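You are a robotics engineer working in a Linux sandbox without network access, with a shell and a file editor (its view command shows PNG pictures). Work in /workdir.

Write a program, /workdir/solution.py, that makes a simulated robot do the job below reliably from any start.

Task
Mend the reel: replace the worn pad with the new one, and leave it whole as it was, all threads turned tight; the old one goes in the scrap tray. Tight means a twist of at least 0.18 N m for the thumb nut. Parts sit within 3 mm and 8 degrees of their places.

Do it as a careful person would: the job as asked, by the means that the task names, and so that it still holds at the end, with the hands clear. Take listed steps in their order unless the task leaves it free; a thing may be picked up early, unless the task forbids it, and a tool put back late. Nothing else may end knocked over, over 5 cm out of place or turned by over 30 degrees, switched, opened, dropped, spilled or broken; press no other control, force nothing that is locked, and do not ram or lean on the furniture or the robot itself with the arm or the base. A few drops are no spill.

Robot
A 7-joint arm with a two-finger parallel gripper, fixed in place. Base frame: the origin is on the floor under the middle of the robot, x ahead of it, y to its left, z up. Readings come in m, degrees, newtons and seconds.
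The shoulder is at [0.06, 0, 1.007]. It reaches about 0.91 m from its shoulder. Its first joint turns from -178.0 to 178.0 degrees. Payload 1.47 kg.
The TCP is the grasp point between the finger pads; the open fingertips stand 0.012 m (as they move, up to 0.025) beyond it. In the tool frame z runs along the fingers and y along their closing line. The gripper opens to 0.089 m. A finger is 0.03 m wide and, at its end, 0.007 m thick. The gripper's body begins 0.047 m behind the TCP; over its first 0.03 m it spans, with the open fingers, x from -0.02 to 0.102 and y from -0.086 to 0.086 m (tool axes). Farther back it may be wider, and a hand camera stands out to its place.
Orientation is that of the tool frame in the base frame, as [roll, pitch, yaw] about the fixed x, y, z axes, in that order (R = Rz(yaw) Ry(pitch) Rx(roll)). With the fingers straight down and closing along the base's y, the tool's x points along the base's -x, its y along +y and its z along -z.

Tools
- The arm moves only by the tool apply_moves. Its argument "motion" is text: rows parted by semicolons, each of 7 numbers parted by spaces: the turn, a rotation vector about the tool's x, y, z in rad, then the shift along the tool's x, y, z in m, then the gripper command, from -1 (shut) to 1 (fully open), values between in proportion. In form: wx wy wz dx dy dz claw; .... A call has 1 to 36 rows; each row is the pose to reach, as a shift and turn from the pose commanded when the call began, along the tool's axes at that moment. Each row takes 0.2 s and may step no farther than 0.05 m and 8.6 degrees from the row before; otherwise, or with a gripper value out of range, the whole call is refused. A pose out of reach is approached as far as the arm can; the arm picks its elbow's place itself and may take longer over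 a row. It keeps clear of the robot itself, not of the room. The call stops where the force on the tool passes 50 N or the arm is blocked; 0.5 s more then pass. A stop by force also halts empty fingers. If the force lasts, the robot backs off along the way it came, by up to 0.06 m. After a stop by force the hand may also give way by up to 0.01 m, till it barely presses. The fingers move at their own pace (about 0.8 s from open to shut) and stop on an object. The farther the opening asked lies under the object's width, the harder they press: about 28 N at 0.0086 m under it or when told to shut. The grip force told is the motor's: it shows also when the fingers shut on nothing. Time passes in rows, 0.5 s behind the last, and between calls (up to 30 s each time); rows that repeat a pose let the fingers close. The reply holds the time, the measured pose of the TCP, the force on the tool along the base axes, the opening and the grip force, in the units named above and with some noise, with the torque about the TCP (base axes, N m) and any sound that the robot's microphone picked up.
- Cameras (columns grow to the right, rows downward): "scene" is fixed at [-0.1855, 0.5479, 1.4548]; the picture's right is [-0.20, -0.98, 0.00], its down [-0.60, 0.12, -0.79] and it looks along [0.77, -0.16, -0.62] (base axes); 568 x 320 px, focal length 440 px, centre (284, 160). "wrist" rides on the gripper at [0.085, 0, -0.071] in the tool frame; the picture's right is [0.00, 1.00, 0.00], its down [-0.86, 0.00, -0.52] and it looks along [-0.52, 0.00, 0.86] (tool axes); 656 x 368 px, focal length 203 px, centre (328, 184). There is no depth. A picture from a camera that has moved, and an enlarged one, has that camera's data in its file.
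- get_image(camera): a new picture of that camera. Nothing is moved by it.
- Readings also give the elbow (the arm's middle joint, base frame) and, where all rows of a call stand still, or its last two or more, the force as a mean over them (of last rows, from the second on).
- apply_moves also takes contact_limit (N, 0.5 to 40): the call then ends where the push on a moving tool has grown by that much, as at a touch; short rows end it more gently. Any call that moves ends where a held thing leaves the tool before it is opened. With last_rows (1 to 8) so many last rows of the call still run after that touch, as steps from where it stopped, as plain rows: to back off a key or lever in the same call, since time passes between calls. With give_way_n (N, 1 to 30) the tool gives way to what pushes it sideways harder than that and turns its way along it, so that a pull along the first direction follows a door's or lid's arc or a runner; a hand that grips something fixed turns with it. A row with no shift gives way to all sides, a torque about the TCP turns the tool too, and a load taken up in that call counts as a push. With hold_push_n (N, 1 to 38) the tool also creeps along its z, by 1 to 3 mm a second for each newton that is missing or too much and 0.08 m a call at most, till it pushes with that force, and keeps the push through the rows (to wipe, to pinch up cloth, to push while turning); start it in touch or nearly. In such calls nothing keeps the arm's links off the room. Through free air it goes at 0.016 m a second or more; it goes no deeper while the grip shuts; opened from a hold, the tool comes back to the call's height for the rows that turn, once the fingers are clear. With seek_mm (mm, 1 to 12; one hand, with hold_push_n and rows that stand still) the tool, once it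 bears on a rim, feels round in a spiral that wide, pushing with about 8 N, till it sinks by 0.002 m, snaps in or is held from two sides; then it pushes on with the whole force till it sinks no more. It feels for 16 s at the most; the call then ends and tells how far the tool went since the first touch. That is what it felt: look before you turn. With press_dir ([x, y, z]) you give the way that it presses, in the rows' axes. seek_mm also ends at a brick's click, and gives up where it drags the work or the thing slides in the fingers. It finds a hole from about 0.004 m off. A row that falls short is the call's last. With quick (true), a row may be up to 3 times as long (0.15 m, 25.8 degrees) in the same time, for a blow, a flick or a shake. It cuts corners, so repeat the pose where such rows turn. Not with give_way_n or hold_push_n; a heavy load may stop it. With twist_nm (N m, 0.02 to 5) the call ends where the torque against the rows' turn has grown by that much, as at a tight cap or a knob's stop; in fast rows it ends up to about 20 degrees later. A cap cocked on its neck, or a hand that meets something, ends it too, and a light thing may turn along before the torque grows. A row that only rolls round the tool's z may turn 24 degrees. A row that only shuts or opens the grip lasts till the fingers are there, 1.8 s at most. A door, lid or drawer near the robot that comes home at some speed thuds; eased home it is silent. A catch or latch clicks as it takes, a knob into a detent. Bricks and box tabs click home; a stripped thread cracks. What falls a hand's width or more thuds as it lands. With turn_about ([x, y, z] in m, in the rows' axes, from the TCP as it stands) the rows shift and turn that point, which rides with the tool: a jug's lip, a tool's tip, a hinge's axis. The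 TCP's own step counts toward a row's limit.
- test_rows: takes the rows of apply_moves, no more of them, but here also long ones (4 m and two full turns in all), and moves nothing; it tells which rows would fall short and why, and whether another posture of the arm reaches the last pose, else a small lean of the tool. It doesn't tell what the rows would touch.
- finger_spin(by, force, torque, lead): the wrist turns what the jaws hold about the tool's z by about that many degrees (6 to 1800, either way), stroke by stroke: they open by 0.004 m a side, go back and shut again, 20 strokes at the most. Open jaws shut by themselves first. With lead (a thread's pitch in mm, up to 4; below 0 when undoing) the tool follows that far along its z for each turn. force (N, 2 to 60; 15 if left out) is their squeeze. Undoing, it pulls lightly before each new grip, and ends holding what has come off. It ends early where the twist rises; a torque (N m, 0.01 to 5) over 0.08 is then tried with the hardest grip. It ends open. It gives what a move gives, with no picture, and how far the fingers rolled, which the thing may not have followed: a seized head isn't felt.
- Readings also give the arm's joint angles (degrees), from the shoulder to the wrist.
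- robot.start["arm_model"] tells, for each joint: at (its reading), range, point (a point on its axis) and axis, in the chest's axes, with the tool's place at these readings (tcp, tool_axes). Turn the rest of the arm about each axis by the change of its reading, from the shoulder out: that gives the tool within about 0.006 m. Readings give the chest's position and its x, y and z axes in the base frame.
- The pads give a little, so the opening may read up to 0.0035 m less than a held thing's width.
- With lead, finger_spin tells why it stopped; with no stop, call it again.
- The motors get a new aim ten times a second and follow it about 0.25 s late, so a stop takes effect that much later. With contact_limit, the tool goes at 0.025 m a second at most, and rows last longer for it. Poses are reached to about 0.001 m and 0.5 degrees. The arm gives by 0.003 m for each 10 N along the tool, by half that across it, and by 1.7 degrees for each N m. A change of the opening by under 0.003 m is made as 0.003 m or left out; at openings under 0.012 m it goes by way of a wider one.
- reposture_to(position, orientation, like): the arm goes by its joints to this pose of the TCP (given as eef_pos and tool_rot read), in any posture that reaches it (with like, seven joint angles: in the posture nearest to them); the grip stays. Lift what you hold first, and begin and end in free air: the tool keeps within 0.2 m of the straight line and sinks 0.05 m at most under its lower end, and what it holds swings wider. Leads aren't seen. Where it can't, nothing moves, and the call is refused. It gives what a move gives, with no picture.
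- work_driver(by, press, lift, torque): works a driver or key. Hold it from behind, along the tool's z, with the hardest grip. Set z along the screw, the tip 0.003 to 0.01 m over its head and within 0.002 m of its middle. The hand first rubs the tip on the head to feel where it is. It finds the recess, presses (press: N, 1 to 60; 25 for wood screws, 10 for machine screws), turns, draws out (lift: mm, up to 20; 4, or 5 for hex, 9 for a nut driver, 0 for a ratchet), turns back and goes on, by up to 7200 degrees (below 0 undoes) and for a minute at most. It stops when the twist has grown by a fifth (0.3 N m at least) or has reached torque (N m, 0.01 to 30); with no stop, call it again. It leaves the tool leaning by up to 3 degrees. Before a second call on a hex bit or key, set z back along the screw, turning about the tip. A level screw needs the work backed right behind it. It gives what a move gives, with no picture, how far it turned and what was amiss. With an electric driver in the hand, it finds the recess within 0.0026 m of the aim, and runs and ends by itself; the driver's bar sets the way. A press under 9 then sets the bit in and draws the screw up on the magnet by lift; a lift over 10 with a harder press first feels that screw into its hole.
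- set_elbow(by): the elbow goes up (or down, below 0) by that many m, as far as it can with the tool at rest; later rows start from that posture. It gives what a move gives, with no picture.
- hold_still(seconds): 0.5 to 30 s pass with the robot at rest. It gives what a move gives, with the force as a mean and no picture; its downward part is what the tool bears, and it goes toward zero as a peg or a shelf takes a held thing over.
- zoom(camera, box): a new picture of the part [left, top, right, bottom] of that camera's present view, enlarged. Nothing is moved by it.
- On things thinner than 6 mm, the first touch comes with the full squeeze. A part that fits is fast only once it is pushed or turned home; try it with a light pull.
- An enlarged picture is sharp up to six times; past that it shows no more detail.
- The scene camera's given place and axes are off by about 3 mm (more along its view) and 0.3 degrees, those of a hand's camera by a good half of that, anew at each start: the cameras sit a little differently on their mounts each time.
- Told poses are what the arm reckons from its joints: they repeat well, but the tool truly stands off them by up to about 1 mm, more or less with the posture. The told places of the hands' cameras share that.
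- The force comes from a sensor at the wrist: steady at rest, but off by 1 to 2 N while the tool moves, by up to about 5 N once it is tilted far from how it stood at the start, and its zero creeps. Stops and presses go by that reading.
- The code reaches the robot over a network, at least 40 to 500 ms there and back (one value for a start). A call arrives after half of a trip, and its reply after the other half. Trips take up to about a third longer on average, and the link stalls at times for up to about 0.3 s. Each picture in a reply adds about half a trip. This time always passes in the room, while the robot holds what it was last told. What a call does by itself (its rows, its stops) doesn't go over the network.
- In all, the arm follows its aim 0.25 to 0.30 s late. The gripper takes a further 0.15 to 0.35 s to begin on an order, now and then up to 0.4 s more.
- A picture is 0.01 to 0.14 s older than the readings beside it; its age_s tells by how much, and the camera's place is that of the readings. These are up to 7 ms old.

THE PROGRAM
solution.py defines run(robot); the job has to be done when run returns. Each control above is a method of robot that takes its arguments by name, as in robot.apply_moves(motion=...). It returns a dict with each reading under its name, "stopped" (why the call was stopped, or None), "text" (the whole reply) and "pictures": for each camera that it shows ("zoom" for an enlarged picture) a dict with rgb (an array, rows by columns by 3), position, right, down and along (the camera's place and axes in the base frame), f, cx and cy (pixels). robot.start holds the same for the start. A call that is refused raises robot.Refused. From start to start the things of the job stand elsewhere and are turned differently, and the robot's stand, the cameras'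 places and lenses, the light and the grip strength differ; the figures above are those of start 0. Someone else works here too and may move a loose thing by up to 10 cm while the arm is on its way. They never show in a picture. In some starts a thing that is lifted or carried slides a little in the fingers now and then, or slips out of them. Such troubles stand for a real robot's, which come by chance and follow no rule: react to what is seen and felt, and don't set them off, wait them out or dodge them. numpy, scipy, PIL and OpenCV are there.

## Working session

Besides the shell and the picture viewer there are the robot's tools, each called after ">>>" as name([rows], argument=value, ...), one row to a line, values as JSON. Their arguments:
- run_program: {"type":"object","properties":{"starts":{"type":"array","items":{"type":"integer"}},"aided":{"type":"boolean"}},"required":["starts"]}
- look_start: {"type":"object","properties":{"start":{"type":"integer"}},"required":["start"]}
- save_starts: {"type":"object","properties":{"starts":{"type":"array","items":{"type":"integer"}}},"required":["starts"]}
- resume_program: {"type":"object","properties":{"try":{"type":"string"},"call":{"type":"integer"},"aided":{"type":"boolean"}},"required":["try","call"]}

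Start 0 reads:
time_s: 0.0
eef_pos: [0.3721, 0.1218, 1.0405]
tool_rot: [180.0, 0.0, 180.0]
contact_force: [0.1, 0.1, 0.0]
ft_torque: [-0.01, 0.02, 0.0]
finger_gap: 0.0887
gripper_force: 0.1
joint angles: [71.1, -37.7, -37.3, 130.3, -22.0, 81.9, -136.7]
elbow: [0.0429, -0.149, 1.264]
chest position: [-0.0, 0.0001, 1.0071]
chest axes: [[1.0, 0.0002, 0.0], [-0.0002, 1.0, 0.0], [0.0, 0.0, 1.0]]
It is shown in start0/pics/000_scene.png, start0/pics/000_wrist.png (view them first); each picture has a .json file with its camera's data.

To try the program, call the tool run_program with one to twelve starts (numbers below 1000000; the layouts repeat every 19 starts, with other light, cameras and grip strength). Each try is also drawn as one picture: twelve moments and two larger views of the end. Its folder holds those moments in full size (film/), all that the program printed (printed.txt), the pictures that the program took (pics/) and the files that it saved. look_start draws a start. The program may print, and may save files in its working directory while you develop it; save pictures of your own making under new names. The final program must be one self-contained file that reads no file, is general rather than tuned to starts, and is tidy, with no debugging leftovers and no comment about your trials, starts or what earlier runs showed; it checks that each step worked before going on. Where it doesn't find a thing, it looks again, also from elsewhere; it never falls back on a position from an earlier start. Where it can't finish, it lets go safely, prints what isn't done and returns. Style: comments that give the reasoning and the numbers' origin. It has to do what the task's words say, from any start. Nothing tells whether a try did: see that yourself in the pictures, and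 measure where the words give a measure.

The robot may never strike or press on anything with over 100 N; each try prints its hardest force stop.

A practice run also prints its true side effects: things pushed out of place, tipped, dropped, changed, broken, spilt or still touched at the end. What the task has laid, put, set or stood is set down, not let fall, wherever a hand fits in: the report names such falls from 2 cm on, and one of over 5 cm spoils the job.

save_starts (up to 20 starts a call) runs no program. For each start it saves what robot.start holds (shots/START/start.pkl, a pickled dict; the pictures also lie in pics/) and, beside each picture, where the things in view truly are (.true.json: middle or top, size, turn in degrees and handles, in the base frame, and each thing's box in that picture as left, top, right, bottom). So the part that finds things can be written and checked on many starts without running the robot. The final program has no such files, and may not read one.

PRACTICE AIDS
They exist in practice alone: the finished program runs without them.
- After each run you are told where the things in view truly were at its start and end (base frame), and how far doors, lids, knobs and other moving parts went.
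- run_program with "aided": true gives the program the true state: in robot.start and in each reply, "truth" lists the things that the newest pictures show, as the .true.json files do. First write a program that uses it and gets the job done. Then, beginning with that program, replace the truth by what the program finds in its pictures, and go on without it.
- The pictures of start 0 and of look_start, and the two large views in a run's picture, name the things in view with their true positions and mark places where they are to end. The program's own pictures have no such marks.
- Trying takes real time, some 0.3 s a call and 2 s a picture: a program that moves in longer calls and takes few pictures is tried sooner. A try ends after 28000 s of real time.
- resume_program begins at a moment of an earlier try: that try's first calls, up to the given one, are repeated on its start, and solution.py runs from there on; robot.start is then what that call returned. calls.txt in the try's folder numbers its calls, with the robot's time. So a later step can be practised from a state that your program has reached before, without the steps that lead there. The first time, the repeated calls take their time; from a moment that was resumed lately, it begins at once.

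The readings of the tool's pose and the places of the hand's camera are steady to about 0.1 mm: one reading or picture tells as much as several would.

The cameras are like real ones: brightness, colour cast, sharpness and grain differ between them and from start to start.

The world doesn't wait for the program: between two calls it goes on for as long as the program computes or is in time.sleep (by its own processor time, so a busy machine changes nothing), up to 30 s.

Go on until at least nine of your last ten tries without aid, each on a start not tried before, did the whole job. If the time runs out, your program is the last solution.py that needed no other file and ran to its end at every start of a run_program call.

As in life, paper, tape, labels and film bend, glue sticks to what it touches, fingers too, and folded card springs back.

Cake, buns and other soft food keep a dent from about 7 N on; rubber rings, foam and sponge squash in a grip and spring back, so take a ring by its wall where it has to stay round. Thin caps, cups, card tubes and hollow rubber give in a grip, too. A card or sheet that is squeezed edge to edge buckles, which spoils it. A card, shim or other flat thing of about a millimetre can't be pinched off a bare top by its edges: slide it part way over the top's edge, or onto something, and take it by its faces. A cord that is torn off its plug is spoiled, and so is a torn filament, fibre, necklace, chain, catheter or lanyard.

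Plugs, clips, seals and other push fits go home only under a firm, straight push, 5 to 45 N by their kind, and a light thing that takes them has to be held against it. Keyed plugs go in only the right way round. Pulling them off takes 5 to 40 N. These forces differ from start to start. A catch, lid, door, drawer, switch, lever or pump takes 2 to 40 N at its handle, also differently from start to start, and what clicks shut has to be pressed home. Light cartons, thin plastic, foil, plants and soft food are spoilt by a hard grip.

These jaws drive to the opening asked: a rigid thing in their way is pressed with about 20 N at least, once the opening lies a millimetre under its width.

```bash
cd /workdir; ls -laR . | head -50; cat start0/pics/*.json; nproc; free -g; python3 -V
```

```text
.:
total 16
drwxr-xr-x  4 agent agent 4096 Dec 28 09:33 .
drwxr-xr-x 22 root  root  4096 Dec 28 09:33 ..
drwxr-xr-x  2 agent agent 4096 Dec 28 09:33 pics
drwxr-xr-x  3 agent agent 4096 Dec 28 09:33 start0

./pics:
total 8
drwxr-xr-x 2 agent agent 4096 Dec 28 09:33 .
drwxr-xr-x 4 agent agent 4096 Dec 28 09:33 ..

./start0:
total 12
drwxr-xr-x 3 agent agent 4096 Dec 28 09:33 .
drwxr-xr-x 4 agent agent 4096 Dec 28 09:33 ..
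drwxr-xr-x 2 agent agent 4096 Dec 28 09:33 pics

./start0/pics:
total 588
drwxr-xr-x 2 agent agent   4096 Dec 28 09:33 .
drwxr-xr-x 3 agent agent   4096 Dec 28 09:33 ..
-rw-r--r-- 1 agent agent    200 Jan  1  1970 000_scene.json
-rw-r--r-- 1 agent agent 273853 Jan  1  1970 000_scene.png
-rw-r--r-- 1 agent agent    193 Jan  1  1970 000_wrist.json
-rw-r--r-- 1 agent agent 308172 Jan  1  1970 000_wrist.png
{"position": [-0.1855, 0.5479, 1.4548], "right": [-0.2023, -0.9793, 0.0], "down": [-0.6024, 0.1245, -0.7884], "along": [0.7721, -0.1595, -0.6151], "f": 439.6, "cx": 284.0, "cy": 160.0, "age_s": 0.088}{"position": [0.2867, 0.122, 1.111], "right": [0.0003, 1.0, 0.0003], "down": [0.8566, -0.0005, 0.5161], "along": [0.5161, 0.0001, -0.8566], "f": 203.1, "cx": 328.0, "cy": 184.0, "age_s": 0.076}2
               total        used        free      shared  buff/cache   available
Mem:               3           0           3           0           0           3
Swap:              0           0           0
Python 3.13.15
```

View /workdir/start0/pics/000_scene.png

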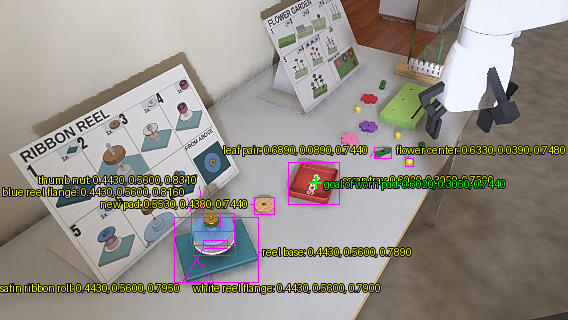

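View /workdir/start0/pics/000_wrist.png

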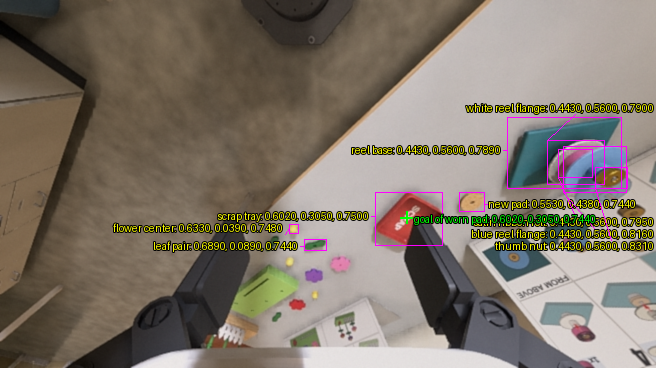

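>>> save_starts(starts=[0,1,2,3,4,5,6,7,8,9,10,11,12,13,14,15,16,17,18])

```text
shots/0: start.pkl, pics/000_scene.true.json, pics/000_wrist.true.json
shots/1: start.pkl, pics/000_scene.true.json, pics/000_wrist.true.json
shots/2: start.pkl, pics/000_scene.true.json, pics/000_wrist.true.json
shots/3: start.pkl, pics/000_scene.true.json, pics/000_wrist.true.json
shots/4: start.pkl, pics/000_scene.true.json, pics/000_wrist.true.json
shots/5: start.pkl, pics/000_scene.true.json, pics/000_wrist.true.json
shots/6: start.pkl, pics/000_scene.true.json, pics/000_wrist.true.json
shots/7: start.pkl, pics/000_scene.true.json, pics/000_wrist.true.json
shots/8: start.pkl, pics/000_scene.true.json, pics/000_wrist.true.json
shots/9: start.pkl, pics/000_scene.true.json, pics/000_wrist.true.json
shots/10: start.pkl, pics/000_scene.true.json, pics/000_wrist.true.json
shots/11: start.pkl, pics/000_scene.true.json, pics/000_wrist.true.json
shots/12: start.pkl, pics/000_scene.true.json, pics/000_wrist.true.json
shots/13: start.pkl, pics/000_scene.true.json, pics/000_wrist.true.json
shots/14: start.pkl, pics/000_scene.true.json, pics/000_wrist.true.json
shots/15: start.pkl, pics/000_scene.true.json, pics/000_wrist.true.json
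shots/16: start.pkl, pics/000_scene.true.json, pics/000_wrist.true.json
shots/17: start.pkl, pics/000_scene.true.json, pics/000_wrist.true.json
shots/18: start.pkl, pics/000_scene.true.json, pics/000_wrist.true.json
```

```bash
cd /workdir; ls -R shots/0; cat shots/0/pics/000_scene.true.json; echo; python3 -c "
import pickle
d=pickle.load(open('shots/0/start.pkl','rb'))
for k,v in d.items():
    if k=='pictures':
        for c,p in v.items(): print(c,{a:(b if a!='rgb' else b.shape) for a,b in p.items()})
    else: print(k,v)
"
```

```text
shots/0:
pics
start.pkl

shots/0/pics:
000_scene.json
000_scene.png
000_scene.true.json
000_wrist.json
000_wrist.png
000_wrist.true.json
{"time_s": 0.0, "things": [{"name": "reel base", "centre": [0.443, 0.56, 0.789], "size": [0.15, 0.12, 0.098], "yaw": -80.0, "tilt": 0, "foot_top_z": [0.74, 0.838], "box": [174, 217, 258, 282]}, {"name": "new pad", "centre": [0.553, 0.438, 0.744], "size": [0.048, 0.048, 0.009], "yaw": 175.0, "tilt": 0, "foot_top_z": [0.74, 0.749], "box": [254, 197, 274, 214]}, {"name": "white reel flange", "centre": [0.443, 0.56, 0.79], "size": [0.084, 0.084, 0.022], "yaw": -80.0, "tilt": 0, "foot_top_z": [0.779, 0.801], "box": [193, 231, 235, 255]}, {"name": "satin ribbon roll", "centre": [0.443, 0.56, 0.795], "size": [0.056, 0.056, 0.025], "yaw": -80.0, "tilt": 0, "foot_top_z": [0.783, 0.808], "box": [203, 240, 227, 248]}, {"name": "blue reel flange", "centre": [0.443, 0.56, 0.816], "size": [0.084, 0.084, 0.016], "yaw": -80.0, "tilt": 0, "foot_top_z": [0.808, 0.824], "box": [191, 213, 234, 245]}, {"name": "thumb nut", "centre": [0.443, 0.56, 0.831], "size": [0.03, 0.03, 0.015], "yaw": -80.0, "tilt": 0, "foot_top_z": [0.824, 0.839], "box": [203, 213, 220, 227]}, {"name": "scrap tray", "top": [0.602, 0.305, 0.744], "size":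 [0.108, 0.088], "yaw": -30.0}, {"name": "flower center", "centre": [0.633, 0.039, 0.748], "size": [0.019, 0.019, 0.017], "yaw": -135.0, "tilt": 0, "foot_top_z": [0.74, 0.757], "box": [405, 158, 413, 166]}, {"name": "scrap tray", "centre": [0.602, 0.305, 0.75], "size": [0.12, 0.1, 0.02], "yaw": -30.0, "tilt": 0, "foot_top_z": [0.74, 0.76], "box": [288, 162, 339, 204]}, {"name": "leaf pair", "centre": [0.689, 0.089, 0.744], "size": [0.06, 0.02, 0.009], "yaw": -70.0, "tilt": 0, "foot_top_z": [0.74, 0.749], "box": [374, 147, 391, 158]}]}
stopped None
text time_s: 0.0
eef_pos: [0.3721, 0.1218, 1.0405]
tool_rot: [180.0, 0.0, 180.0]
contact_force: [0.1, 0.1, 0.0]
ft_torque: [-0.01, 0.02, 0.0]
finger_gap: 0.0887
gripper_force: 0.1
joint angles: [71.1, -37.7, -37.3, 130.3, -22.0, 81.9, -136.7]
elbow: [0.0429, -0.149, 1.264]
chest position: [-0.0, 0.0001, 1.0071]
chest axes: [[1.0, 0.0002, 0.0], [-0.0002, 1.0, 0.0], [0.0, 0.0, 1.0]]
time_s 0.0
eef_pos [0.3721, 0.1218, 1.0405]
tool_rot [180.0, 0.0, 180.0]
contact_force [0.1, 0.1, 0.0]
ft_torque [-0.01, 0.02, 0.0]
finger_gap 0.0887
gripper_force 0.1
joint angles [71.1, -37.7, -37.3, 130.3, -22.0, 81.9, -136.7]
elbow [0.0429, -0.149, 1.264]
chest position [-0.0, 0.0001, 1.0071]
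chest axes [[1.0, 0.0002, 0.0], [-0.0002, 1.0, 0.0], [0.0, 0.0, 1.0]]
scene {'position': array([-0.1855,  0.5479,  1.4548]), 'right': array([-0.2023, -0.9793,  0.    ]), 'down': array([-0.6024,  0.1245, -0.7884]), 'along': array([ 0.7721, -0.1595, -0.6151]), 'f': 439.6, 'cx': 284.0, 'cy': 160.0, 'age_s': 0.088, 'rgb': (320, 568, 3)}
wrist {'position': array([0.2867, 0.122 , 1.111 ]), 'right': array([3.e-04, 1.e+00, 3.e-04]), 'down': array([ 8.566e-01, -5.000e-04,  5.161e-01]), 'along': array([ 5.161e-01,  1.000e-04, -8.566e-01]), 'f': 203.1, 'cx': 328.0, 'cy': 184.0, 'age_s': 0.076, 'rgb': (368, 656, 3)}
arm_model {'at': [71.11, -37.71, -37.29, 130.29, -22.0, 81.93, -136.67], 'range': [[-175.0, 175.0], [-116.0, 118.0], [-175.0, 175.0], [-3.0, 181.0], [-175.0, 175.0], [-95.0, 178.0], [-175.0, 175.0]], 'point': [[0.06, 0.0, 0.0], [0.06, 0.0, 0.0], [0.002, -0.1696, 0.2318], [0.0428, -0.1486, 0.2573], [0.3168, 0.0697, 0.2804], [0.3168, 0.0697, 0.2804], [0.3722, 0.1218, 0.1834]], 'axis': [[0.0, 0.0, 1.0], [-0.9461, 0.3238, 0.0], [-0.1981, -0.5787, 0.7911], [-0.5975, 0.7111, 0.3706], [0.7207, 0.6788, -0.1404], [-0.6857, 0.7279, -0.0003], [0.0001, -0.0003, -1.0]], 'slides': [False, False, False, False, False, False, False], 'tcp': [0.3722, 0.1218, 0.0336], 'tool_axes': [[-1.0, 0.0007, -0.0001], [0.0007, 1.0, -0.0003], [0.0001, -0.0003, -1.0]]}
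```

```bash
cd /workdir; python3 -c "
import pickle,json,numpy as np
from PIL import Image
for s in range(19):
    d=pickle.load(open(f'shots/{s}/start.pkl','rb'))
    print(s,d['eef_pos'],d['tool_rot'],d['joint angles'],d['chest position'],d['pictures']['scene']['position'],d['pictures']['scene']['f'],d['pictures']['wrist']['f'])
    seen={}
    for c in ('scene','wrist'):
        for t in json.load(open(f'shots/{s}/pics/000_{c}.true.json'))['things']:
            if 'centre' in t: seen.setdefault(t['name'],[t,''])[1]+=c[0]
    for n,(t,c) in seen.items(): print('    ',n,t['centre'],t['size'],t['yaw'],t['foot_top_z'],c)
ims=[pickle.load(open(f'shots/{s}/start.pkl','rb'))['pictures']['scene']['rgb'] for s in range(19)]
ims.append(ims[0]*0)
Image.fromarray(np.vstack([np.hstack(ims[i*3:i*3+3]) for i in range(3)])).save('m1.png')
Image.fromarray(np.vstack([np.hstack(ims[9+i*3:9+i*3+3]) for i in range(3)])).save('m2.png')
"
```

```text
0 [0.3721, 0.1218, 1.0405] [180.0, 0.0, 180.0] [71.1, -37.7, -37.3, 130.3, -22.0, 81.9, -136.7] [-0.0, 0.0001, 1.0071] [-0.1855  0.5479  1.4548] 439.6 203.1
     reel base [0.443, 0.56, 0.789] [0.15, 0.12, 0.098] -80.0 [0.74, 0.838] sw
     new pad [0.553, 0.438, 0.744] [0.048, 0.048, 0.009] 175.0 [0.74, 0.749] sw
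     white reel flange [0.443, 0.56, 0.79] [0.084, 0.084, 0.022] -80.0 [0.779, 0.801] sw
     satin ribbon roll [0.443, 0.56, 0.795] [0.056, 0.056, 0.025] -80.0 [0.783, 0.808] sw
     blue reel flange [0.443, 0.56, 0.816] [0.084, 0.084, 0.016] -80.0 [0.808, 0.824] sw
     thumb nut [0.443, 0.56, 0.831] [0.03, 0.03, 0.015] -80.0 [0.824, 0.839] sw
     flower center [0.633, 0.039, 0.748] [0.019, 0.019, 0.017] -135.0 [0.74, 0.757] sw
     scrap tray [0.602, 0.305, 0.75] [0.12, 0.1, 0.02] -30.0 [0.74, 0.76] sw
     leaf pair [0.689, 0.089, 0.744] [0.06, 0.02, 0.009] -70.0 [0.74, 0.749] sw
1 [-0.0084, 0.5311, 1.0591] [-179.9, 0.0, 179.9] [97.1, 11.4, 0.2, 87.7, -0.1, 81.0, -82.5] [-0.0001, 0.0001, 1.0068] [ 0.8819 -0.0358  1.3645] 381.1 203.1
     reel base [0.404, 0.517, 0.789] [0.15, 0.12, 0.098] -19.0 [0.74, 0.838] sw
     new pad [0.47, 0.274, 0.744] [0.048, 0.048, 0.009] 122.0 [0.74, 0.749] sw
     white reel flange [0.404, 0.517, 0.79] [0.084, 0.084, 0.022] -19.0 [0.779, 0.801] sw
     satin ribbon roll [0.404, 0.517, 0.795] [0.056, 0.056, 0.025] -19.0 [0.783, 0.808] sw
     blue reel flange [0.404, 0.517, 0.816] [0.084, 0.084, 0.016] -19.0 [0.808, 0.824] sw
     thumb nut [0.404, 0.517, 0.831] [0.03, 0.03, 0.015] -19.0 [0.824, 0.839] sw
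     green serger cone [0.071, 0.665, 0.787] [0.055, 0.055, 0.094] -135.0 [0.74, 0.834] sw
     cone holder [-0.028, 0.721, 0.76] [0.033, 0.033, 0.04] -135.0 [0.74, 0.78] sw
     thread mast [0.191, 0.785, 0.835] [0.022, 0.022, 0.179] -135.0 [0.746, 0.925] sw
     yellow serger cone [0.056, 0.792, 0.787] [0.055, 0.055, 0.094] -135.0 [0.74, 0.834] sw
     mast block [0.191, 0.785, 0.76] [0.06, 0.06, 0.04] -45.0 [0.74, 0.78] sw
2 [0.2601, 0.4181, 1.0241] [180.0, 0.0, -180.0] [63.7, -2.9, 0.7, 110.7, 0.0, 72.1, -115.6] [-0.0, -0.0, 1.0069] [ 0.5593 -0.2147  1.4157] 381.5 203.1
     reel base [0.436, 0.534, 0.789] [0.15, 0.12, 0.098] -52.0 [0.74, 0.838] sw
     new pad [0.243, 0.553, 0.744] [0.048, 0.048, 0.009] 88.0 [0.74, 0.749] sw
     white reel flange [0.436, 0.534, 0.79] [0.084, 0.084, 0.022] -52.0 [0.779, 0.801] sw
     satin ribbon roll [0.436, 0.534, 0.795] [0.056, 0.056, 0.025] -52.0 [0.783, 0.808] sw
     blue reel flange [0.436, 0.534, 0.816] [0.084, 0.084, 0.016] -52.0 [0.808, 0.824] sw
     thumb nut [0.436, 0.534, 0.831] [0.03, 0.03, 0.015] -52.0 [0.824, 0.839] sw
     scrap tray [0.444, 0.283, 0.75] [0.12, 0.1, 0.02] 116.0 [0.74, 0.76] sw
3 [-0.0181, 0.3652, 1.0514] [180.0, 0.0, -180.0] [101.3, -20.5, 0.7, 123.6, 0.2, 77.0, -78.1] [-0.0, -0.0002, 1.0071] [ 0.581  -0.1662  1.5095] 371.5 203.1
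     reel base [0.337, 0.45, 0.789] [0.15, 0.12, 0.098] -46.0 [0.74, 0.838] sw
     new pad [0.413, 0.326, 0.744] [0.048, 0.048, 0.009] -116.0 [0.74, 0.749] sw
     white reel flange [0.337, 0.45, 0.79] [0.084, 0.084, 0.022] -46.0 [0.779, 0.801] sw
     satin ribbon roll [0.337, 0.45, 0.795] [0.056, 0.056, 0.025] -46.0 [0.783, 0.808] sw
     blue reel flange [0.337, 0.45, 0.816] [0.084, 0.084, 0.016] -46.0 [0.808, 0.824] sw
     thumb nut [0.337, 0.45, 0.831] [0.03, 0.03, 0.015] -46.0 [0.824, 0.839] sw
     green serger cone [-0.035, 0.629, 0.787] [0.055, 0.055, 0.094] -135.0 [0.74, 0.834] sw
     thread mast [0.085, 0.75, 0.835] [0.022, 0.022, 0.179] -135.0 [0.746, 0.925] sw
4 [0.0978, 0.3701, 1.1109] [-179.9, 0.0, 180.0] [83.2, -19.8, 0.8, 113.2, 0.3, 86.7, -96.1] [0.0, -0.0001, 1.007] [ 0.5338 -0.1257  1.5749] 371.4 203.1
     reel base [0.298, 0.462, 0.789] [0.15, 0.12, 0.098] -83.0 [0.74, 0.838] sw
     new pad [0.502, 0.437, 0.744] [0.048, 0.048, 0.009] 32.0 [0.74, 0.749] sw
     white reel flange [0.298, 0.462, 0.79] [0.084, 0.084, 0.022] -83.0 [0.779, 0.801] sw
     blue reel flange [0.298, 0.462, 0.816] [0.084, 0.084, 0.016] -83.0 [0.808, 0.824] sw
     thumb nut [0.298, 0.462, 0.831] [0.03, 0.03, 0.015] -83.0 [0.824, 0.839] sw
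5 [0.3269, 0.422, 1.0702] [-180.0, 0.0, -180.0] [56.2, 4.0, 1.5, 95.3, -0.1, 80.7, -122.3] [-0.0001, -0.0, 1.0072] [ 0.6369 -0.1252  1.4693] 336.4 203.1
     reel base [0.329, 0.589, 0.789] [0.15, 0.12, 0.098] -45.0 [0.74, 0.838] sw
     new pad [0.541, 0.473, 0.744] [0.048, 0.048, 0.009] -23.0 [0.74, 0.749] sw
     white reel flange [0.329, 0.589, 0.79] [0.084, 0.084, 0.022] -45.0 [0.779, 0.801] sw
     satin ribbon roll [0.329, 0.589, 0.795] [0.056, 0.056, 0.025] -45.0 [0.783, 0.808] sw
     blue reel flange [0.329, 0.589, 0.816] [0.084, 0.084, 0.016] -45.0 [0.808, 0.824] sw
     thumb nut [0.329, 0.589, 0.831] [0.03, 0.03, 0.015] -45.0 [0.824, 0.839] sw
     scrap tray [0.5, 0.28, 0.75] [0.12, 0.1, 0.02] 80.0 [0.74, 0.76] sw
6 [0.0489, 0.3595, 1.0388] [180.0, 0.0, 180.0] [90.5, -23.2, 1.1, 127.8, 0.4, 75.3, -88.6] [-0.0001, 0.0001, 1.007] [-0.2432  0.596   1.3843] 439.6 203.1
     reel base [0.421, 0.413, 0.789] [0.15, 0.12, 0.098] -45.0 [0.74, 0.838] sw
     new pad [0.551, 0.174, 0.744] [0.048, 0.048, 0.009] 72.0 [0.74, 0.749] sw
     white reel flange [0.421, 0.413, 0.79] [0.084, 0.084, 0.022] -45.0 [0.779, 0.801] sw
     satin ribbon roll [0.421, 0.413, 0.795] [0.056, 0.056, 0.025] -45.0 [0.783, 0.808] sw
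     blue reel flange [0.421, 0.413, 0.816] [0.084, 0.084, 0.016] -45.0 [0.808, 0.824] sw
     thumb nut [0.421, 0.413, 0.831] [0.03, 0.03, 0.015] -45.0 [0.824, 0.839] sw
     green serger cone [0.071, 0.665, 0.787] [0.055, 0.055, 0.094] -135.0 [0.74, 0.834] sw
7 [0.3597, 0.2921, 1.1048] [179.9, 0.1, 180.0] [41.3, -11.4, 2.5, 106.5, 0.5, 84.8, -136.2] [-0.0, -0.0003, 1.007] [-0.4132  0.5761  1.3096] 439.6 203.1
     reel base [0.174, 0.567, 0.789] [0.15, 0.12, 0.098] -15.0 [0.74, 0.838] sw
     new pad [0.382, 0.456, 0.744] [0.048, 0.048, 0.009] -85.0 [0.74, 0.749] sw
     white reel flange [0.174, 0.567, 0.79] [0.084, 0.084, 0.022] -15.0 [0.779, 0.801] sw
     satin ribbon roll [0.174, 0.567, 0.795] [0.056, 0.056, 0.025] -15.0 [0.783, 0.808] sw
     blue reel flange [0.174, 0.567, 0.816] [0.084, 0.084, 0.016] -15.0 [0.808, 0.824] sw
     thumb nut [0.174, 0.567, 0.831] [0.03, 0.03, 0.015] -15.0 [0.824, 0.839] sw
     scrap tray [0.439, 0.286, 0.75] [0.12, 0.1, 0.02] -65.0 [0.74, 0.76] sw
     leaf pair [0.513, 0.124, 0.744] [0.06, 0.02, 0.009] -70.0 [0.74, 0.749] sw
     flower center [0.456, 0.074, 0.748] [0.019, 0.019, 0.017] -135.0 [0.74, 0.757] sw
     pink blossom [0.587, 0.191, 0.744] [0.055, 0.05, 0.009] -135.0 [0.74, 0.749] sw
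     leaflet [0.437, 0.632, 0.873] [0.42, 0.193, 0.265] -46.0 [0.74, 1.005] sw
8 [0.3803, 0.0935, 1.0734] [-179.9, 0.0, 180.0] [68.1, -38.0, -36.6, 124.9, -21.6, 87.4, -141.2] [-0.0001, -0.0, 1.0071] [ 0.5872 -0.1206  1.5021] 358.2 203.1
     reel base [0.342, 0.54, 0.789] [0.15, 0.12, 0.098] -27.0 [0.74, 0.838] sw
     new pad [0.408, 0.364, 0.744] [0.048, 0.048, 0.009] -92.0 [0.74, 0.749] sw
     white reel flange [0.342, 0.54, 0.79] [0.084, 0.084, 0.022] -27.0 [0.779, 0.801] sw
     satin ribbon roll [0.342, 0.54, 0.795] [0.056, 0.056, 0.025] -27.0 [0.783, 0.808] sw
     blue reel flange [0.342, 0.54, 0.816] [0.084, 0.084, 0.016] -27.0 [0.808, 0.824] sw
     thumb nut [0.342, 0.54, 0.831] [0.03, 0.03, 0.015] -27.0 [0.824, 0.839] sw
     flower center [0.597, 0.074, 0.748] [0.019, 0.019, 0.017] -135.0 [0.74, 0.757] sw
     scrap tray [0.552, 0.29, 0.75] [0.12, 0.1, 0.02] -35.0 [0.74, 0.76] sw
     leaf pair [0.654, 0.124, 0.744] [0.06, 0.02, 0.009] -70.0 [0.74, 0.749] ssww
9 [0.4008, 0.2681, 1.056] [180.0, 0.0, -180.0] [38.9, -8.9, -0.7, 111.9, -0.1, 76.9, -141.8] [0.0001, -0.0, 1.007] [-0.3089  0.444   1.4707] 439.6 203.1
     reel base [0.236, 0.422, 0.789] [0.15, 0.12, 0.098] -107.0 [0.74, 0.838] sw
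     new pad [0.469, 0.107, 0.744] [0.048, 0.048, 0.009] 97.0 [0.74, 0.749] sw
     white reel flange [0.236, 0.422, 0.79] [0.084, 0.084, 0.022] -107.0 [0.779, 0.801] sw
     satin ribbon roll [0.236, 0.422, 0.795] [0.056, 0.056, 0.025] -107.0 [0.783, 0.808] sw
     blue reel flange [0.236, 0.422, 0.816] [0.084, 0.084, 0.016] -107.0 [0.808, 0.824] sw
     thumb nut [0.236, 0.422, 0.831] [0.03, 0.03, 0.015] -107.0 [0.824, 0.839] sw
     scrap tray [0.474, 0.294, 0.75] [0.12, 0.1, 0.02] 2.0 [0.74, 0.76] sw
     leaf pair [0.583, 0.053, 0.744] [0.06, 0.02, 0.009] -70.0 [0.74, 0.749] sw
     flower center [0.527, 0.004, 0.748] [0.019, 0.019, 0.017] -135.0 [0.74, 0.757] sw
     pink blossom [0.658, 0.12, 0.744] [0.055, 0.05, 0.009] -135.0 [0.74, 0.749] sw
10 [0.3423, 0.3807, 1.0167] [180.0, 0.0, -180.0] [52.4, -0.7, 1.0, 109.6, 0.0, 71.1, -126.6] [-0.0, 0.0, 1.0071] [ 0.6478 -0.4339  1.6397] 439.6 203.1
     reel base [0.297, 0.518, 0.789] [0.15, 0.12, 0.098] -40.0 [0.74, 0.838] sw
     new pad [0.45, 0.296, 0.744] [0.048, 0.048, 0.009] 82.0 [0.74, 0.749] sw
     white reel flange [0.297, 0.518, 0.79] [0.084, 0.084, 0.022] -40.0 [0.779, 0.801] sw
     satin ribbon roll [0.297, 0.518, 0.795] [0.056, 0.056, 0.025] -40.0 [0.783, 0.808] sw
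     blue reel flange [0.297, 0.518, 0.816] [0.084, 0.084, 0.016] -40.0 [0.808, 0.824] sw
     thumb nut [0.297, 0.518, 0.831] [0.03, 0.03, 0.015] -40.0 [0.824, 0.839] sw
     scrap tray [0.52, 0.439, 0.75] [0.12, 0.1, 0.02] -137.0 [0.74, 0.76] sw
     flower center [0.597, 0.145, 0.748] [0.019, 0.019, 0.017] -135.0 [0.74, 0.757] sw
11 [0.3319, 0.2952, 1.0289] [-180.0, 0.0, -179.9] [45.6, -14.9, 1.5, 122.2, 0.5, 72.7, -133.1] [0.0002, 0.0, 1.0069] [ 0.8015 -0.119   1.4522] 388.8 203.1
     reel base [0.525, 0.5, 0.789] [0.15, 0.12, 0.098] -60.0 [0.74, 0.838] sw
     new pad [0.484, 0.186, 0.744] [0.048, 0.048, 0.009] 109.0 [0.74, 0.749] sw
     white reel flange [0.525, 0.5, 0.79] [0.084, 0.084, 0.022] -60.0 [0.779, 0.801] sw
     satin ribbon roll [0.525, 0.5, 0.795] [0.056, 0.056, 0.025] -60.0 [0.783, 0.808] sw
     blue reel flange [0.525, 0.5, 0.816] [0.084, 0.084, 0.016] -60.0 [0.808, 0.824] sw
     thumb nut [0.525, 0.5, 0.831] [0.03, 0.03, 0.015] -60.0 [0.824, 0.839] sw
     scrap tray [0.629, 0.328, 0.75] [0.12, 0.1, 0.02] 155.0 [0.74, 0.76] sw
12 [0.1079, 0.395, 1.0618] [-179.8, 0.1, -179.9] [82.5, -15.6, 0.6, 117.5, 0.0, 78.3, -97.0] [0.0, 0.0001, 1.0069] [ 0.5909 -0.2994  1.4147] 411.5 203.1
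     reel base [0.344, 0.293, 0.789] [0.15, 0.12, 0.098] -109.0 [0.74, 0.838] sw
     new pad [0.385, 0.135, 0.744] [0.048, 0.048, 0.009] -138.0 [0.74, 0.749] sw
     white reel flange [0.344, 0.293, 0.79] [0.084, 0.084, 0.022] -109.0 [0.779, 0.801] sw
     satin ribbon roll [0.344, 0.293, 0.795] [0.056, 0.056, 0.025] -109.0 [0.783, 0.808] sw
     blue reel flange [0.344, 0.293, 0.816] [0.084, 0.084, 0.016] -109.0 [0.808, 0.824] sw
     thumb nut [0.344, 0.293, 0.831] [0.03, 0.03, 0.015] -109.0 [0.824, 0.839] sw
     green serger cone [0.0, 0.594, 0.787] [0.055, 0.055, 0.094] -135.0 [0.74, 0.834] sw
     thread mast [0.12, 0.714, 0.835] [0.022, 0.022, 0.179] -135.0 [0.746, 0.925] sw
     mast block [0.12, 0.714, 0.76] [0.06, 0.06, 0.04] -45.0 [0.74, 0.78] sw
     yellow serger cone [-0.014, 0.721, 0.787] [0.055, 0.055, 0.094] -135.0 [0.74, 0.834] sw
     cone holder [-0.099, 0.651, 0.76] [0.033, 0.033, 0.04] -135.0 [0.74, 0.78] sw
13 [0.3253, 0.4117, 1.0498] [179.9, 0.0, -180.0] [56.2, 1.9, 1.0, 101.1, 0.0, 76.9, -122.8] [0.0, 0.0, 1.0069] [ 0.6659 -0.5378  1.6043] 439.6 203.1
     reel base [0.507, 0.503, 0.789] [0.15, 0.12, 0.098] -63.0 [0.74, 0.838] sw
     new pad [0.669, 0.216, 0.744] [0.048, 0.048, 0.009] -130.0 [0.74, 0.749] sw
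     white reel flange [0.507, 0.503, 0.79] [0.084, 0.084, 0.022] -63.0 [0.779, 0.801] sw
     satin ribbon roll [0.507, 0.503, 0.795] [0.056, 0.056, 0.025] -63.0 [0.783, 0.808] sw
     blue reel flange [0.507, 0.503, 0.816] [0.084, 0.084, 0.016] -63.0 [0.808, 0.824] sw
     thumb nut [0.507, 0.503, 0.831] [0.03, 0.03, 0.015] -63.0 [0.824, 0.839] sw
     green serger cone [0.141, 0.665, 0.787] [0.055, 0.055, 0.094] -135.0 [0.74, 0.834] sw
     thread mast [0.261, 0.785, 0.835] [0.022, 0.022, 0.179] -135.0 [0.746, 0.925] sw
14 [0.4165, 0.204, 1.0623] [180.0, 0.1, -179.9] [66.6, -16.1, -31.9, 115.1, -8.6, 78.7, -142.7] [0.0, -0.0001, 1.007] [-0.6904  0.5088  1.489 ] 439.6 203.1
     reel base [0.23, 0.472, 0.789] [0.15, 0.12, 0.098] -57.0 [0.74, 0.838] sw
     new pad [0.335, 0.373, 0.744] [0.048, 0.048, 0.009] 117.0 [0.74, 0.749] sw
     white reel flange [0.23, 0.472, 0.79] [0.084, 0.084, 0.022] -57.0 [0.779, 0.801] sw
     satin ribbon roll [0.23, 0.472, 0.795] [0.056, 0.056, 0.025] -57.0 [0.783, 0.808] sw
     blue reel flange [0.23, 0.472, 0.816] [0.084, 0.084, 0.016] -57.0 [0.808, 0.824] sw
     thumb nut [0.23, 0.472, 0.831] [0.03, 0.03, 0.015] -57.0 [0.824, 0.839] sw
     scrap tray [0.483, 0.303, 0.75] [0.12, 0.1, 0.02] -6.0 [0.74, 0.76] sw
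     flower center [0.527, 0.074, 0.748] [0.019, 0.019, 0.017] -135.0 [0.74, 0.757] ssww
     leaf pair [0.583, 0.124, 0.744] [0.06, 0.02, 0.009] -70.0 [0.74, 0.749] ssww
     pink blossom [0.658, 0.191, 0.744] [0.055, 0.05, 0.009] -135.0 [0.74, 0.749] sw
     purple blossom [0.711, 0.117, 0.744] [0.055, 0.05, 0.009] -118.0 [0.74, 0.749] sw
15 [0.0145, 0.4645, 1.1102] [-179.9, 0.0, 180.0] [95.1, -1.7, 0.4, 95.3, 0.0, 86.4, -84.4] [-0.0001, 0.0, 1.0071] [ 0.6849 -0.0605  1.4264] 365.7 203.1
     reel base [0.296, 0.492, 0.789] [0.15, 0.12, 0.098] -17.0 [0.74, 0.838] sw
     new pad [0.368, 0.248, 0.744] [0.048, 0.048, 0.009] -86.0 [0.74, 0.749] sw
     white reel flange [0.296, 0.492, 0.79] [0.084, 0.084, 0.022] -17.0 [0.779, 0.801] sw
     satin ribbon roll [0.296, 0.492, 0.795] [0.056, 0.056, 0.025] -17.0 [0.783, 0.808] sw
     blue reel flange [0.296, 0.492, 0.816] [0.084, 0.084, 0.016] -17.0 [0.808, 0.824] sw
     thumb nut [0.296, 0.492, 0.831] [0.03, 0.03, 0.015] -17.0 [0.824, 0.839] sw
     green serger cone [-0.035, 0.629, 0.787] [0.055, 0.055, 0.094] -135.0 [0.74, 0.834] sw
     thread mast [0.085, 0.75, 0.835] [0.022, 0.022, 0.179] -135.0 [0.746, 0.925] sw
     cone holder [-0.134, 0.686, 0.76] [0.033, 0.033, 0.04] -135.0 [0.74, 0.78] sw
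     yellow serger cone [-0.05, 0.757, 0.787] [0.055, 0.055, 0.094] -135.0 [0.74, 0.834] sw
16 [0.1183, 0.3651, 1.0472] [-179.9, 0.0, -179.9] [80.2, -21.2, 0.6, 124.7, 0.2, 76.5, -99.4] [-0.0, -0.0001, 1.0069] [ 0.5292 -0.2487  1.4345] 371.2 203.1
     reel base [0.175, 0.459, 0.789] [0.15, 0.12, 0.098] -27.0 [0.74, 0.838] sw
     new pad [0.298, 0.345, 0.744] [0.048, 0.048, 0.009] 66.0 [0.74, 0.749] sw
     white reel flange [0.175, 0.459, 0.79] [0.084, 0.084, 0.022] -27.0 [0.779, 0.801] sw
     satin ribbon roll [0.175, 0.459, 0.795] [0.056, 0.056, 0.025] -27.0 [0.783, 0.808] sw
     blue reel flange [0.175, 0.459, 0.816] [0.084, 0.084, 0.016] -27.0 [0.808, 0.824] sw
     thumb nut [0.175, 0.459, 0.831] [0.03, 0.03, 0.015] -27.0 [0.824, 0.839] sw
17 [0.0986, 0.3733, 1.0315] [179.9, 0.1, -179.9] [83.3, -20.1, 0.7, 126.4, 0.2, 73.6, -96.1] [0.0, -0.0002, 1.007] [-0.2342  0.874   1.361 ] 439.6 203.1
     reel base [0.414, 0.596, 0.789] [0.15, 0.12, 0.098] 25.0 [0.74, 0.838] sw
     new pad [0.342, 0.423, 0.744] [0.048, 0.048, 0.009] 21.0 [0.74, 0.749] sw
     white reel flange [0.414, 0.596, 0.79] [0.084, 0.084, 0.022] 25.0 [0.779, 0.801] sw
     satin ribbon roll [0.414, 0.596, 0.795] [0.056, 0.056, 0.025] 25.0 [0.783, 0.808] sw
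     blue reel flange [0.414, 0.596, 0.816] [0.084, 0.084, 0.016] 25.0 [0.808, 0.824] sw
     thumb nut [0.414, 0.596, 0.831] [0.03, 0.03, 0.015] 25.0 [0.824, 0.839] sw
18 [0.4386, 0.3023, 1.0314] [180.0, 0.0, -180.0] [37.6, 1.1, 1.0, 105.0, 0.0, 73.9, -141.4] [-0.0001, 0.0001, 1.0072] [ 0.6797 -0.096   1.4985] 431.7 203.1
     reel base [0.424, 0.418, 0.789] [0.15, 0.12, 0.098] 1.0 [0.74, 0.838] sw
     new pad [0.487, 0.238, 0.744] [0.048, 0.048, 0.009] 176.0 [0.74, 0.749] sw
     white reel flange [0.424, 0.418, 0.79] [0.084, 0.084, 0.022] 1.0 [0.779, 0.801] sw
     satin ribbon roll [0.424, 0.418, 0.795] [0.056, 0.056, 0.025] 1.0 [0.783, 0.808] sw
     blue reel flange [0.424, 0.418, 0.816] [0.084, 0.084, 0.016] 1.0 [0.808, 0.824] sw
     thumb nut [0.424, 0.418, 0.831] [0.03, 0.03, 0.015] 1.0 [0.824, 0.839] sw
     scrap tray [0.606, 0.337, 0.75] [0.12, 0.1, 0.02] -48.0 [0.74, 0.76] sw
     leaflet [0.639, 0.593, 0.873] [0.42, 0.193, 0.265] -35.0 [0.74, 1.005] sw
     flower center [0.633, 0.039, 0.748] [0.019, 0.019, 0.017] -135.0 [0.74, 0.757] sw
     leaf pair [0.689, 0.089, 0.744] [0.06, 0.02, 0.009] -70.0 [0.74, 0.749] sw
```

View /workdir/m1.png

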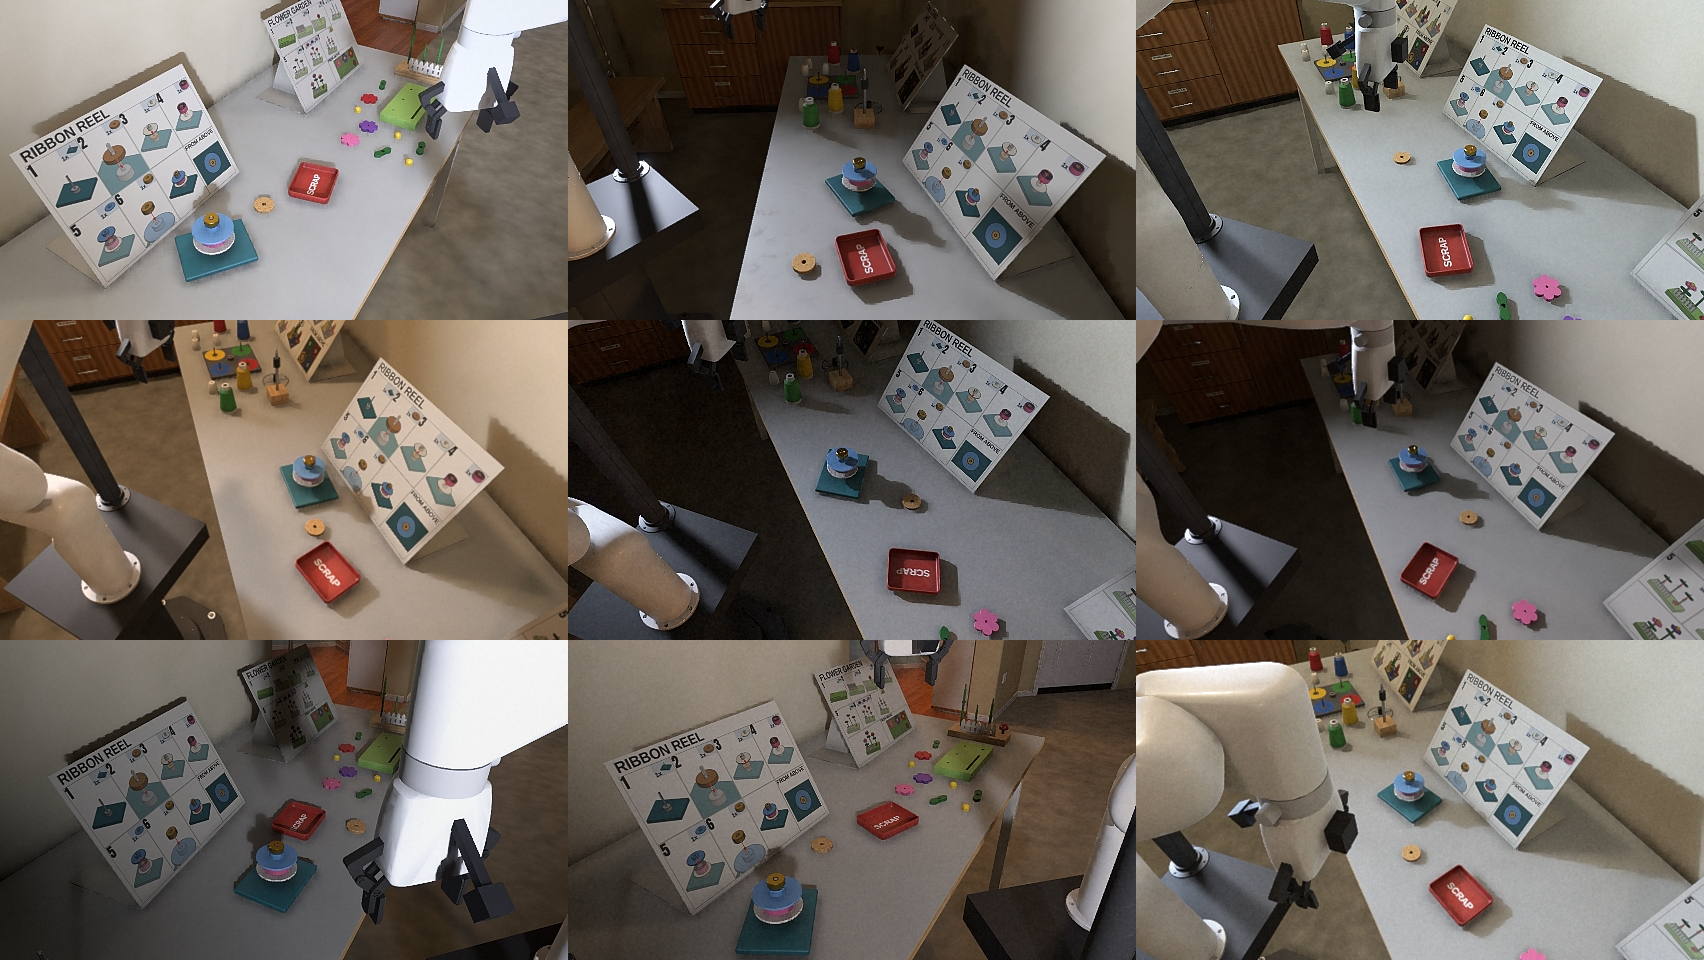

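View /workdir/m2.png

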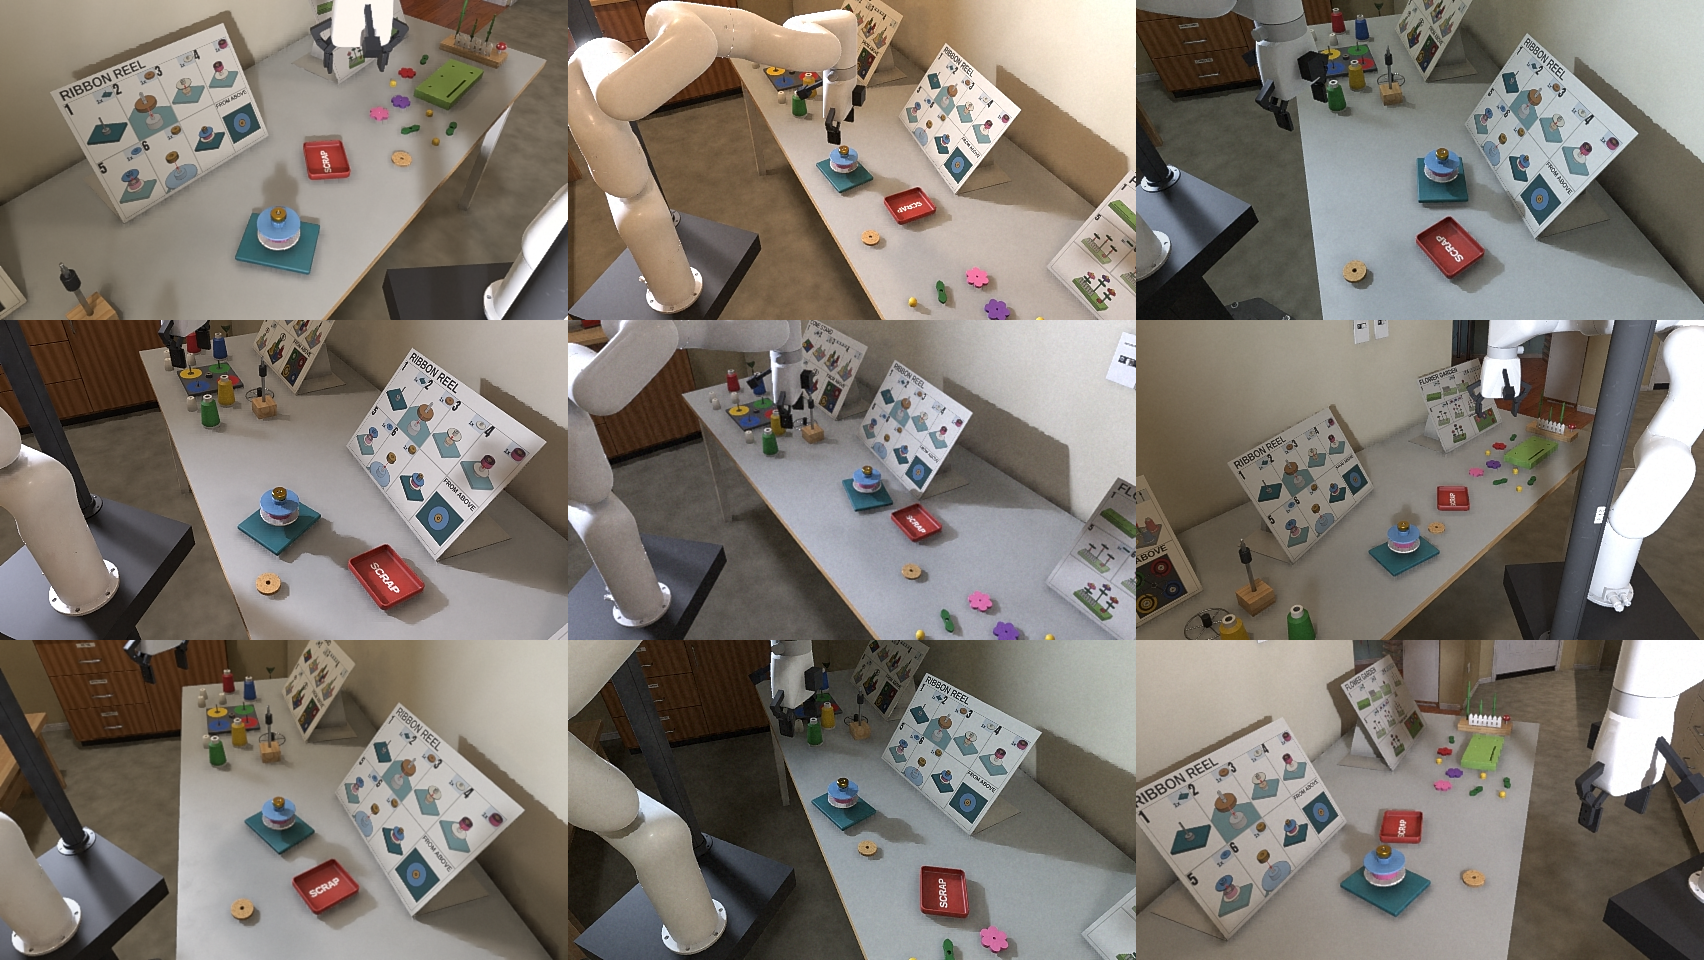

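```bash
cd /workdir; cat > solution.py <<'EOF'
import numpy as np
def run(robot):
    r=robot.zoom(camera='scene',box=[10,60,150,200])
    print(r['text']); print({k:(v if k!='rgb' else v.shape) for k,v in r['pictures']['zoom'].items()})
    robot.zoom(camera='scene',box=[120,60,250,190])
    robot.zoom(camera='scene',box=[70,170,220,290])
    robot.zoom(camera='scene',box=[168,205,263,290])
    robot.zoom(camera='scene',box=[240,155,345,220])
    r=robot.zoom(camera='wrist',box=[490,100,656,220])
    print(r['text']); print({k:(v if k!='rgb' else v.shape) for k,v in r['pictures']['zoom'].items()})
    r=robot.apply_moves(motion='0 0 0 0 0 0.01 1')
    print(r['text']); print(r.keys(), r['pictures'].keys())
    print(dir(robot))
EOF
```

```text
(no output)
```

>>> run_program(starts=[0], aided=true)

```text
start 0: the program ran to its end; ended at 3 s after 7 calls; force stops 0; side effects: none; picture: runs/002_start0/film.png
truly, at the start (base frame, m): reel base middle [0.443, 0.56, 0.789], turned -80.0 degrees; new pad middle [0.553, 0.438, 0.744], turned 175.0 degrees; white reel flange middle [0.443, 0.56, 0.79], turned -80.0 degrees; satin ribbon roll middle [0.443, 0.56, 0.795], turned -80.0 degrees; blue reel flange middle [0.443, 0.56, 0.816], turned -80.0 degrees; thumb nut middle [0.443, 0.56, 0.831], turned -80.0 degrees; scrap tray top [0.602, 0.305, 0.744], turned -30.0 degrees; flower center middle [0.633, 0.039, 0.748], turned -135.0 degrees; scrap tray middle [0.602, 0.305, 0.75], turned -30.0 degrees; leaf pair middle [0.689, 0.089, 0.744], turned -70.0 degrees
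truly, at the end (base frame, m): reel base middle [0.443, 0.56, 0.789], turned -80.0 degrees; new pad middle [0.553, 0.438, 0.744], turned 175.0 degrees; white reel flange middle [0.443, 0.56, 0.79], turned -80.0 degrees; satin ribbon roll middle [0.443, 0.56, 0.795], turned -80.0 degrees; blue reel flange middle [0.443, 0.56, 0.816], turned -80.0 degrees; thumb nut middle [0.443, 0.56, 0.831], turned -80.0 degrees; scrap tray top [0.602, 0.305, 0.744], turned -30.0 degrees; flower center middle [0.633, 0.039, 0.748], turned -135.0 degrees; scrap tray middle [0.602, 0.305, 0.75], turned -30.0 degrees; leaf pair middle [0.689, 0.089, 0.744], turned -70.0 degrees; leaf pair middle [0.686, -0.021, 0.744], turned -35.0 degrees
2.29 times; it has an f, cx and cy of its own
{'position': array([-0.1855,  0.5479,  1.4548]), 'right': array([-0.2023, -0.9793,  0.    ]), 'down': array([-0.6024,  0.1245, -0.7884]), 'along': array([ 0.7721, -0.1595, -0.6151]), 'f': 1004.8, 'cx': 649.1, 'cy': 228.6, 'age_s': 0.075, 'rgb': (320, 568, 3)}
3.07 times; it has an f, cx and cy of its own
{'position': array([0.2867, 0.122 , 1.1111]), 'right': array([2.e-04, 1.e+00, 5.e-04]), 'down': array([ 8.565e-01, -5.000e-04,  5.162e-01]), 'along': array([ 5.162e-01,  3.000e-04, -8.565e-01]), 'f': 622.8, 'cx': -349.9, 'cy': 257.6, 'age_s': 0.09, 'rgb': (368, 656, 3)}
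time_s: 2.8
eef_pos: [0.3721, 0.1221, 1.0308]
tool_rot: [180.0, 0.0, 180.0]
contact_force: [0.1, 0.0, 0.0]
ft_torque: [-0.01, 0.03, 0.01]
finger_gap: 0.0887
gripper_force: 0.0
joint angles: [70.9, -37.7, -37.7, 131.9, -22.3, 80.4, -136.6]
elbow: [0.0429, -0.149, 1.264]
joints allow a turn about the tool's z of: [350.0, -90.0]
chest position: [-0.0, 0.0001, 1.0071]
chest axes: [[1.0, 0.0, 0.0], [0.0, 1.0, 0.0], [0.0, 0.0, 1.0]]
dict_keys(['stopped', 'text', 'time_s', 'eef_pos', 'tool_rot', 'contact_force', 'ft_torque', 'finger_gap', 'gripper_force', 'joint angles', 'elbow', "joints allow a turn about the tool's z of", 'chest position', 'chest axes', 'truth', 'pictures']) dict_keys([])
['Refused', '__class__', '__delattr__', '__dict__', '__dir__', '__doc__', '__eq__', '__firstlineno__', '__format__', '__ge__', '__getattr__', '__getattribute__', '__getstate__', '__gt__', '__hash__', '__init__', '__init_subclass__', '__le__', '__lt__', '__module__', '__ne__', '__new__', '__reduce__', '__reduce_ex__', '__repr__', '__setattr__', '__sizeof__', '__static_attributes__', '__str__', '__subclasshook__', '__weakref__', '_answer', '_n', 'start']
```

```bash
cd /workdir; ls -R runs/002_start0; cat runs/002_start0/calls.txt; python3 -c "
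from PIL import Image
import glob
fs=sorted(glob.glob('runs/002_start0/pics/*zoom*.png'))
ims=[Image.open(f) for f in fs]
W=Image.new('RGB',(656*2,368*3))
for i,m in enumerate(ims): W.paste(m,((i%2)*656,(i//2)*368))
W.save('m1.png')
"
```

```text
runs/002_start0:
calls.txt
film
film.png
pics
printed.txt
solution.py

runs/002_start0/film:
00_0s.png
01_0s.png
02_0s.png
03_0s.png
04_0s.png
05_0s.png
06_3s.png
07_3s.png
08_3s.png
09_3s.png
10_3s.png
11_3s.png

runs/002_start0/pics:
000_scene.json
000_scene.png
000_wrist.json
000_wrist.png
001_zoom.json
001_zoom.png
002_zoom.json
002_zoom.png
003_zoom.json
003_zoom.png
004_zoom.json
004_zoom.png
005_zoom.json
005_zoom.png
006_zoom.json
006_zoom.png
1 0.1 s zoom
2 0.5 s zoom
3 0.8 s zoom
4 1.1 s zoom
5 1.4 s zoom
6 1.7 s zoom
7 2.8 s apply_moves
```

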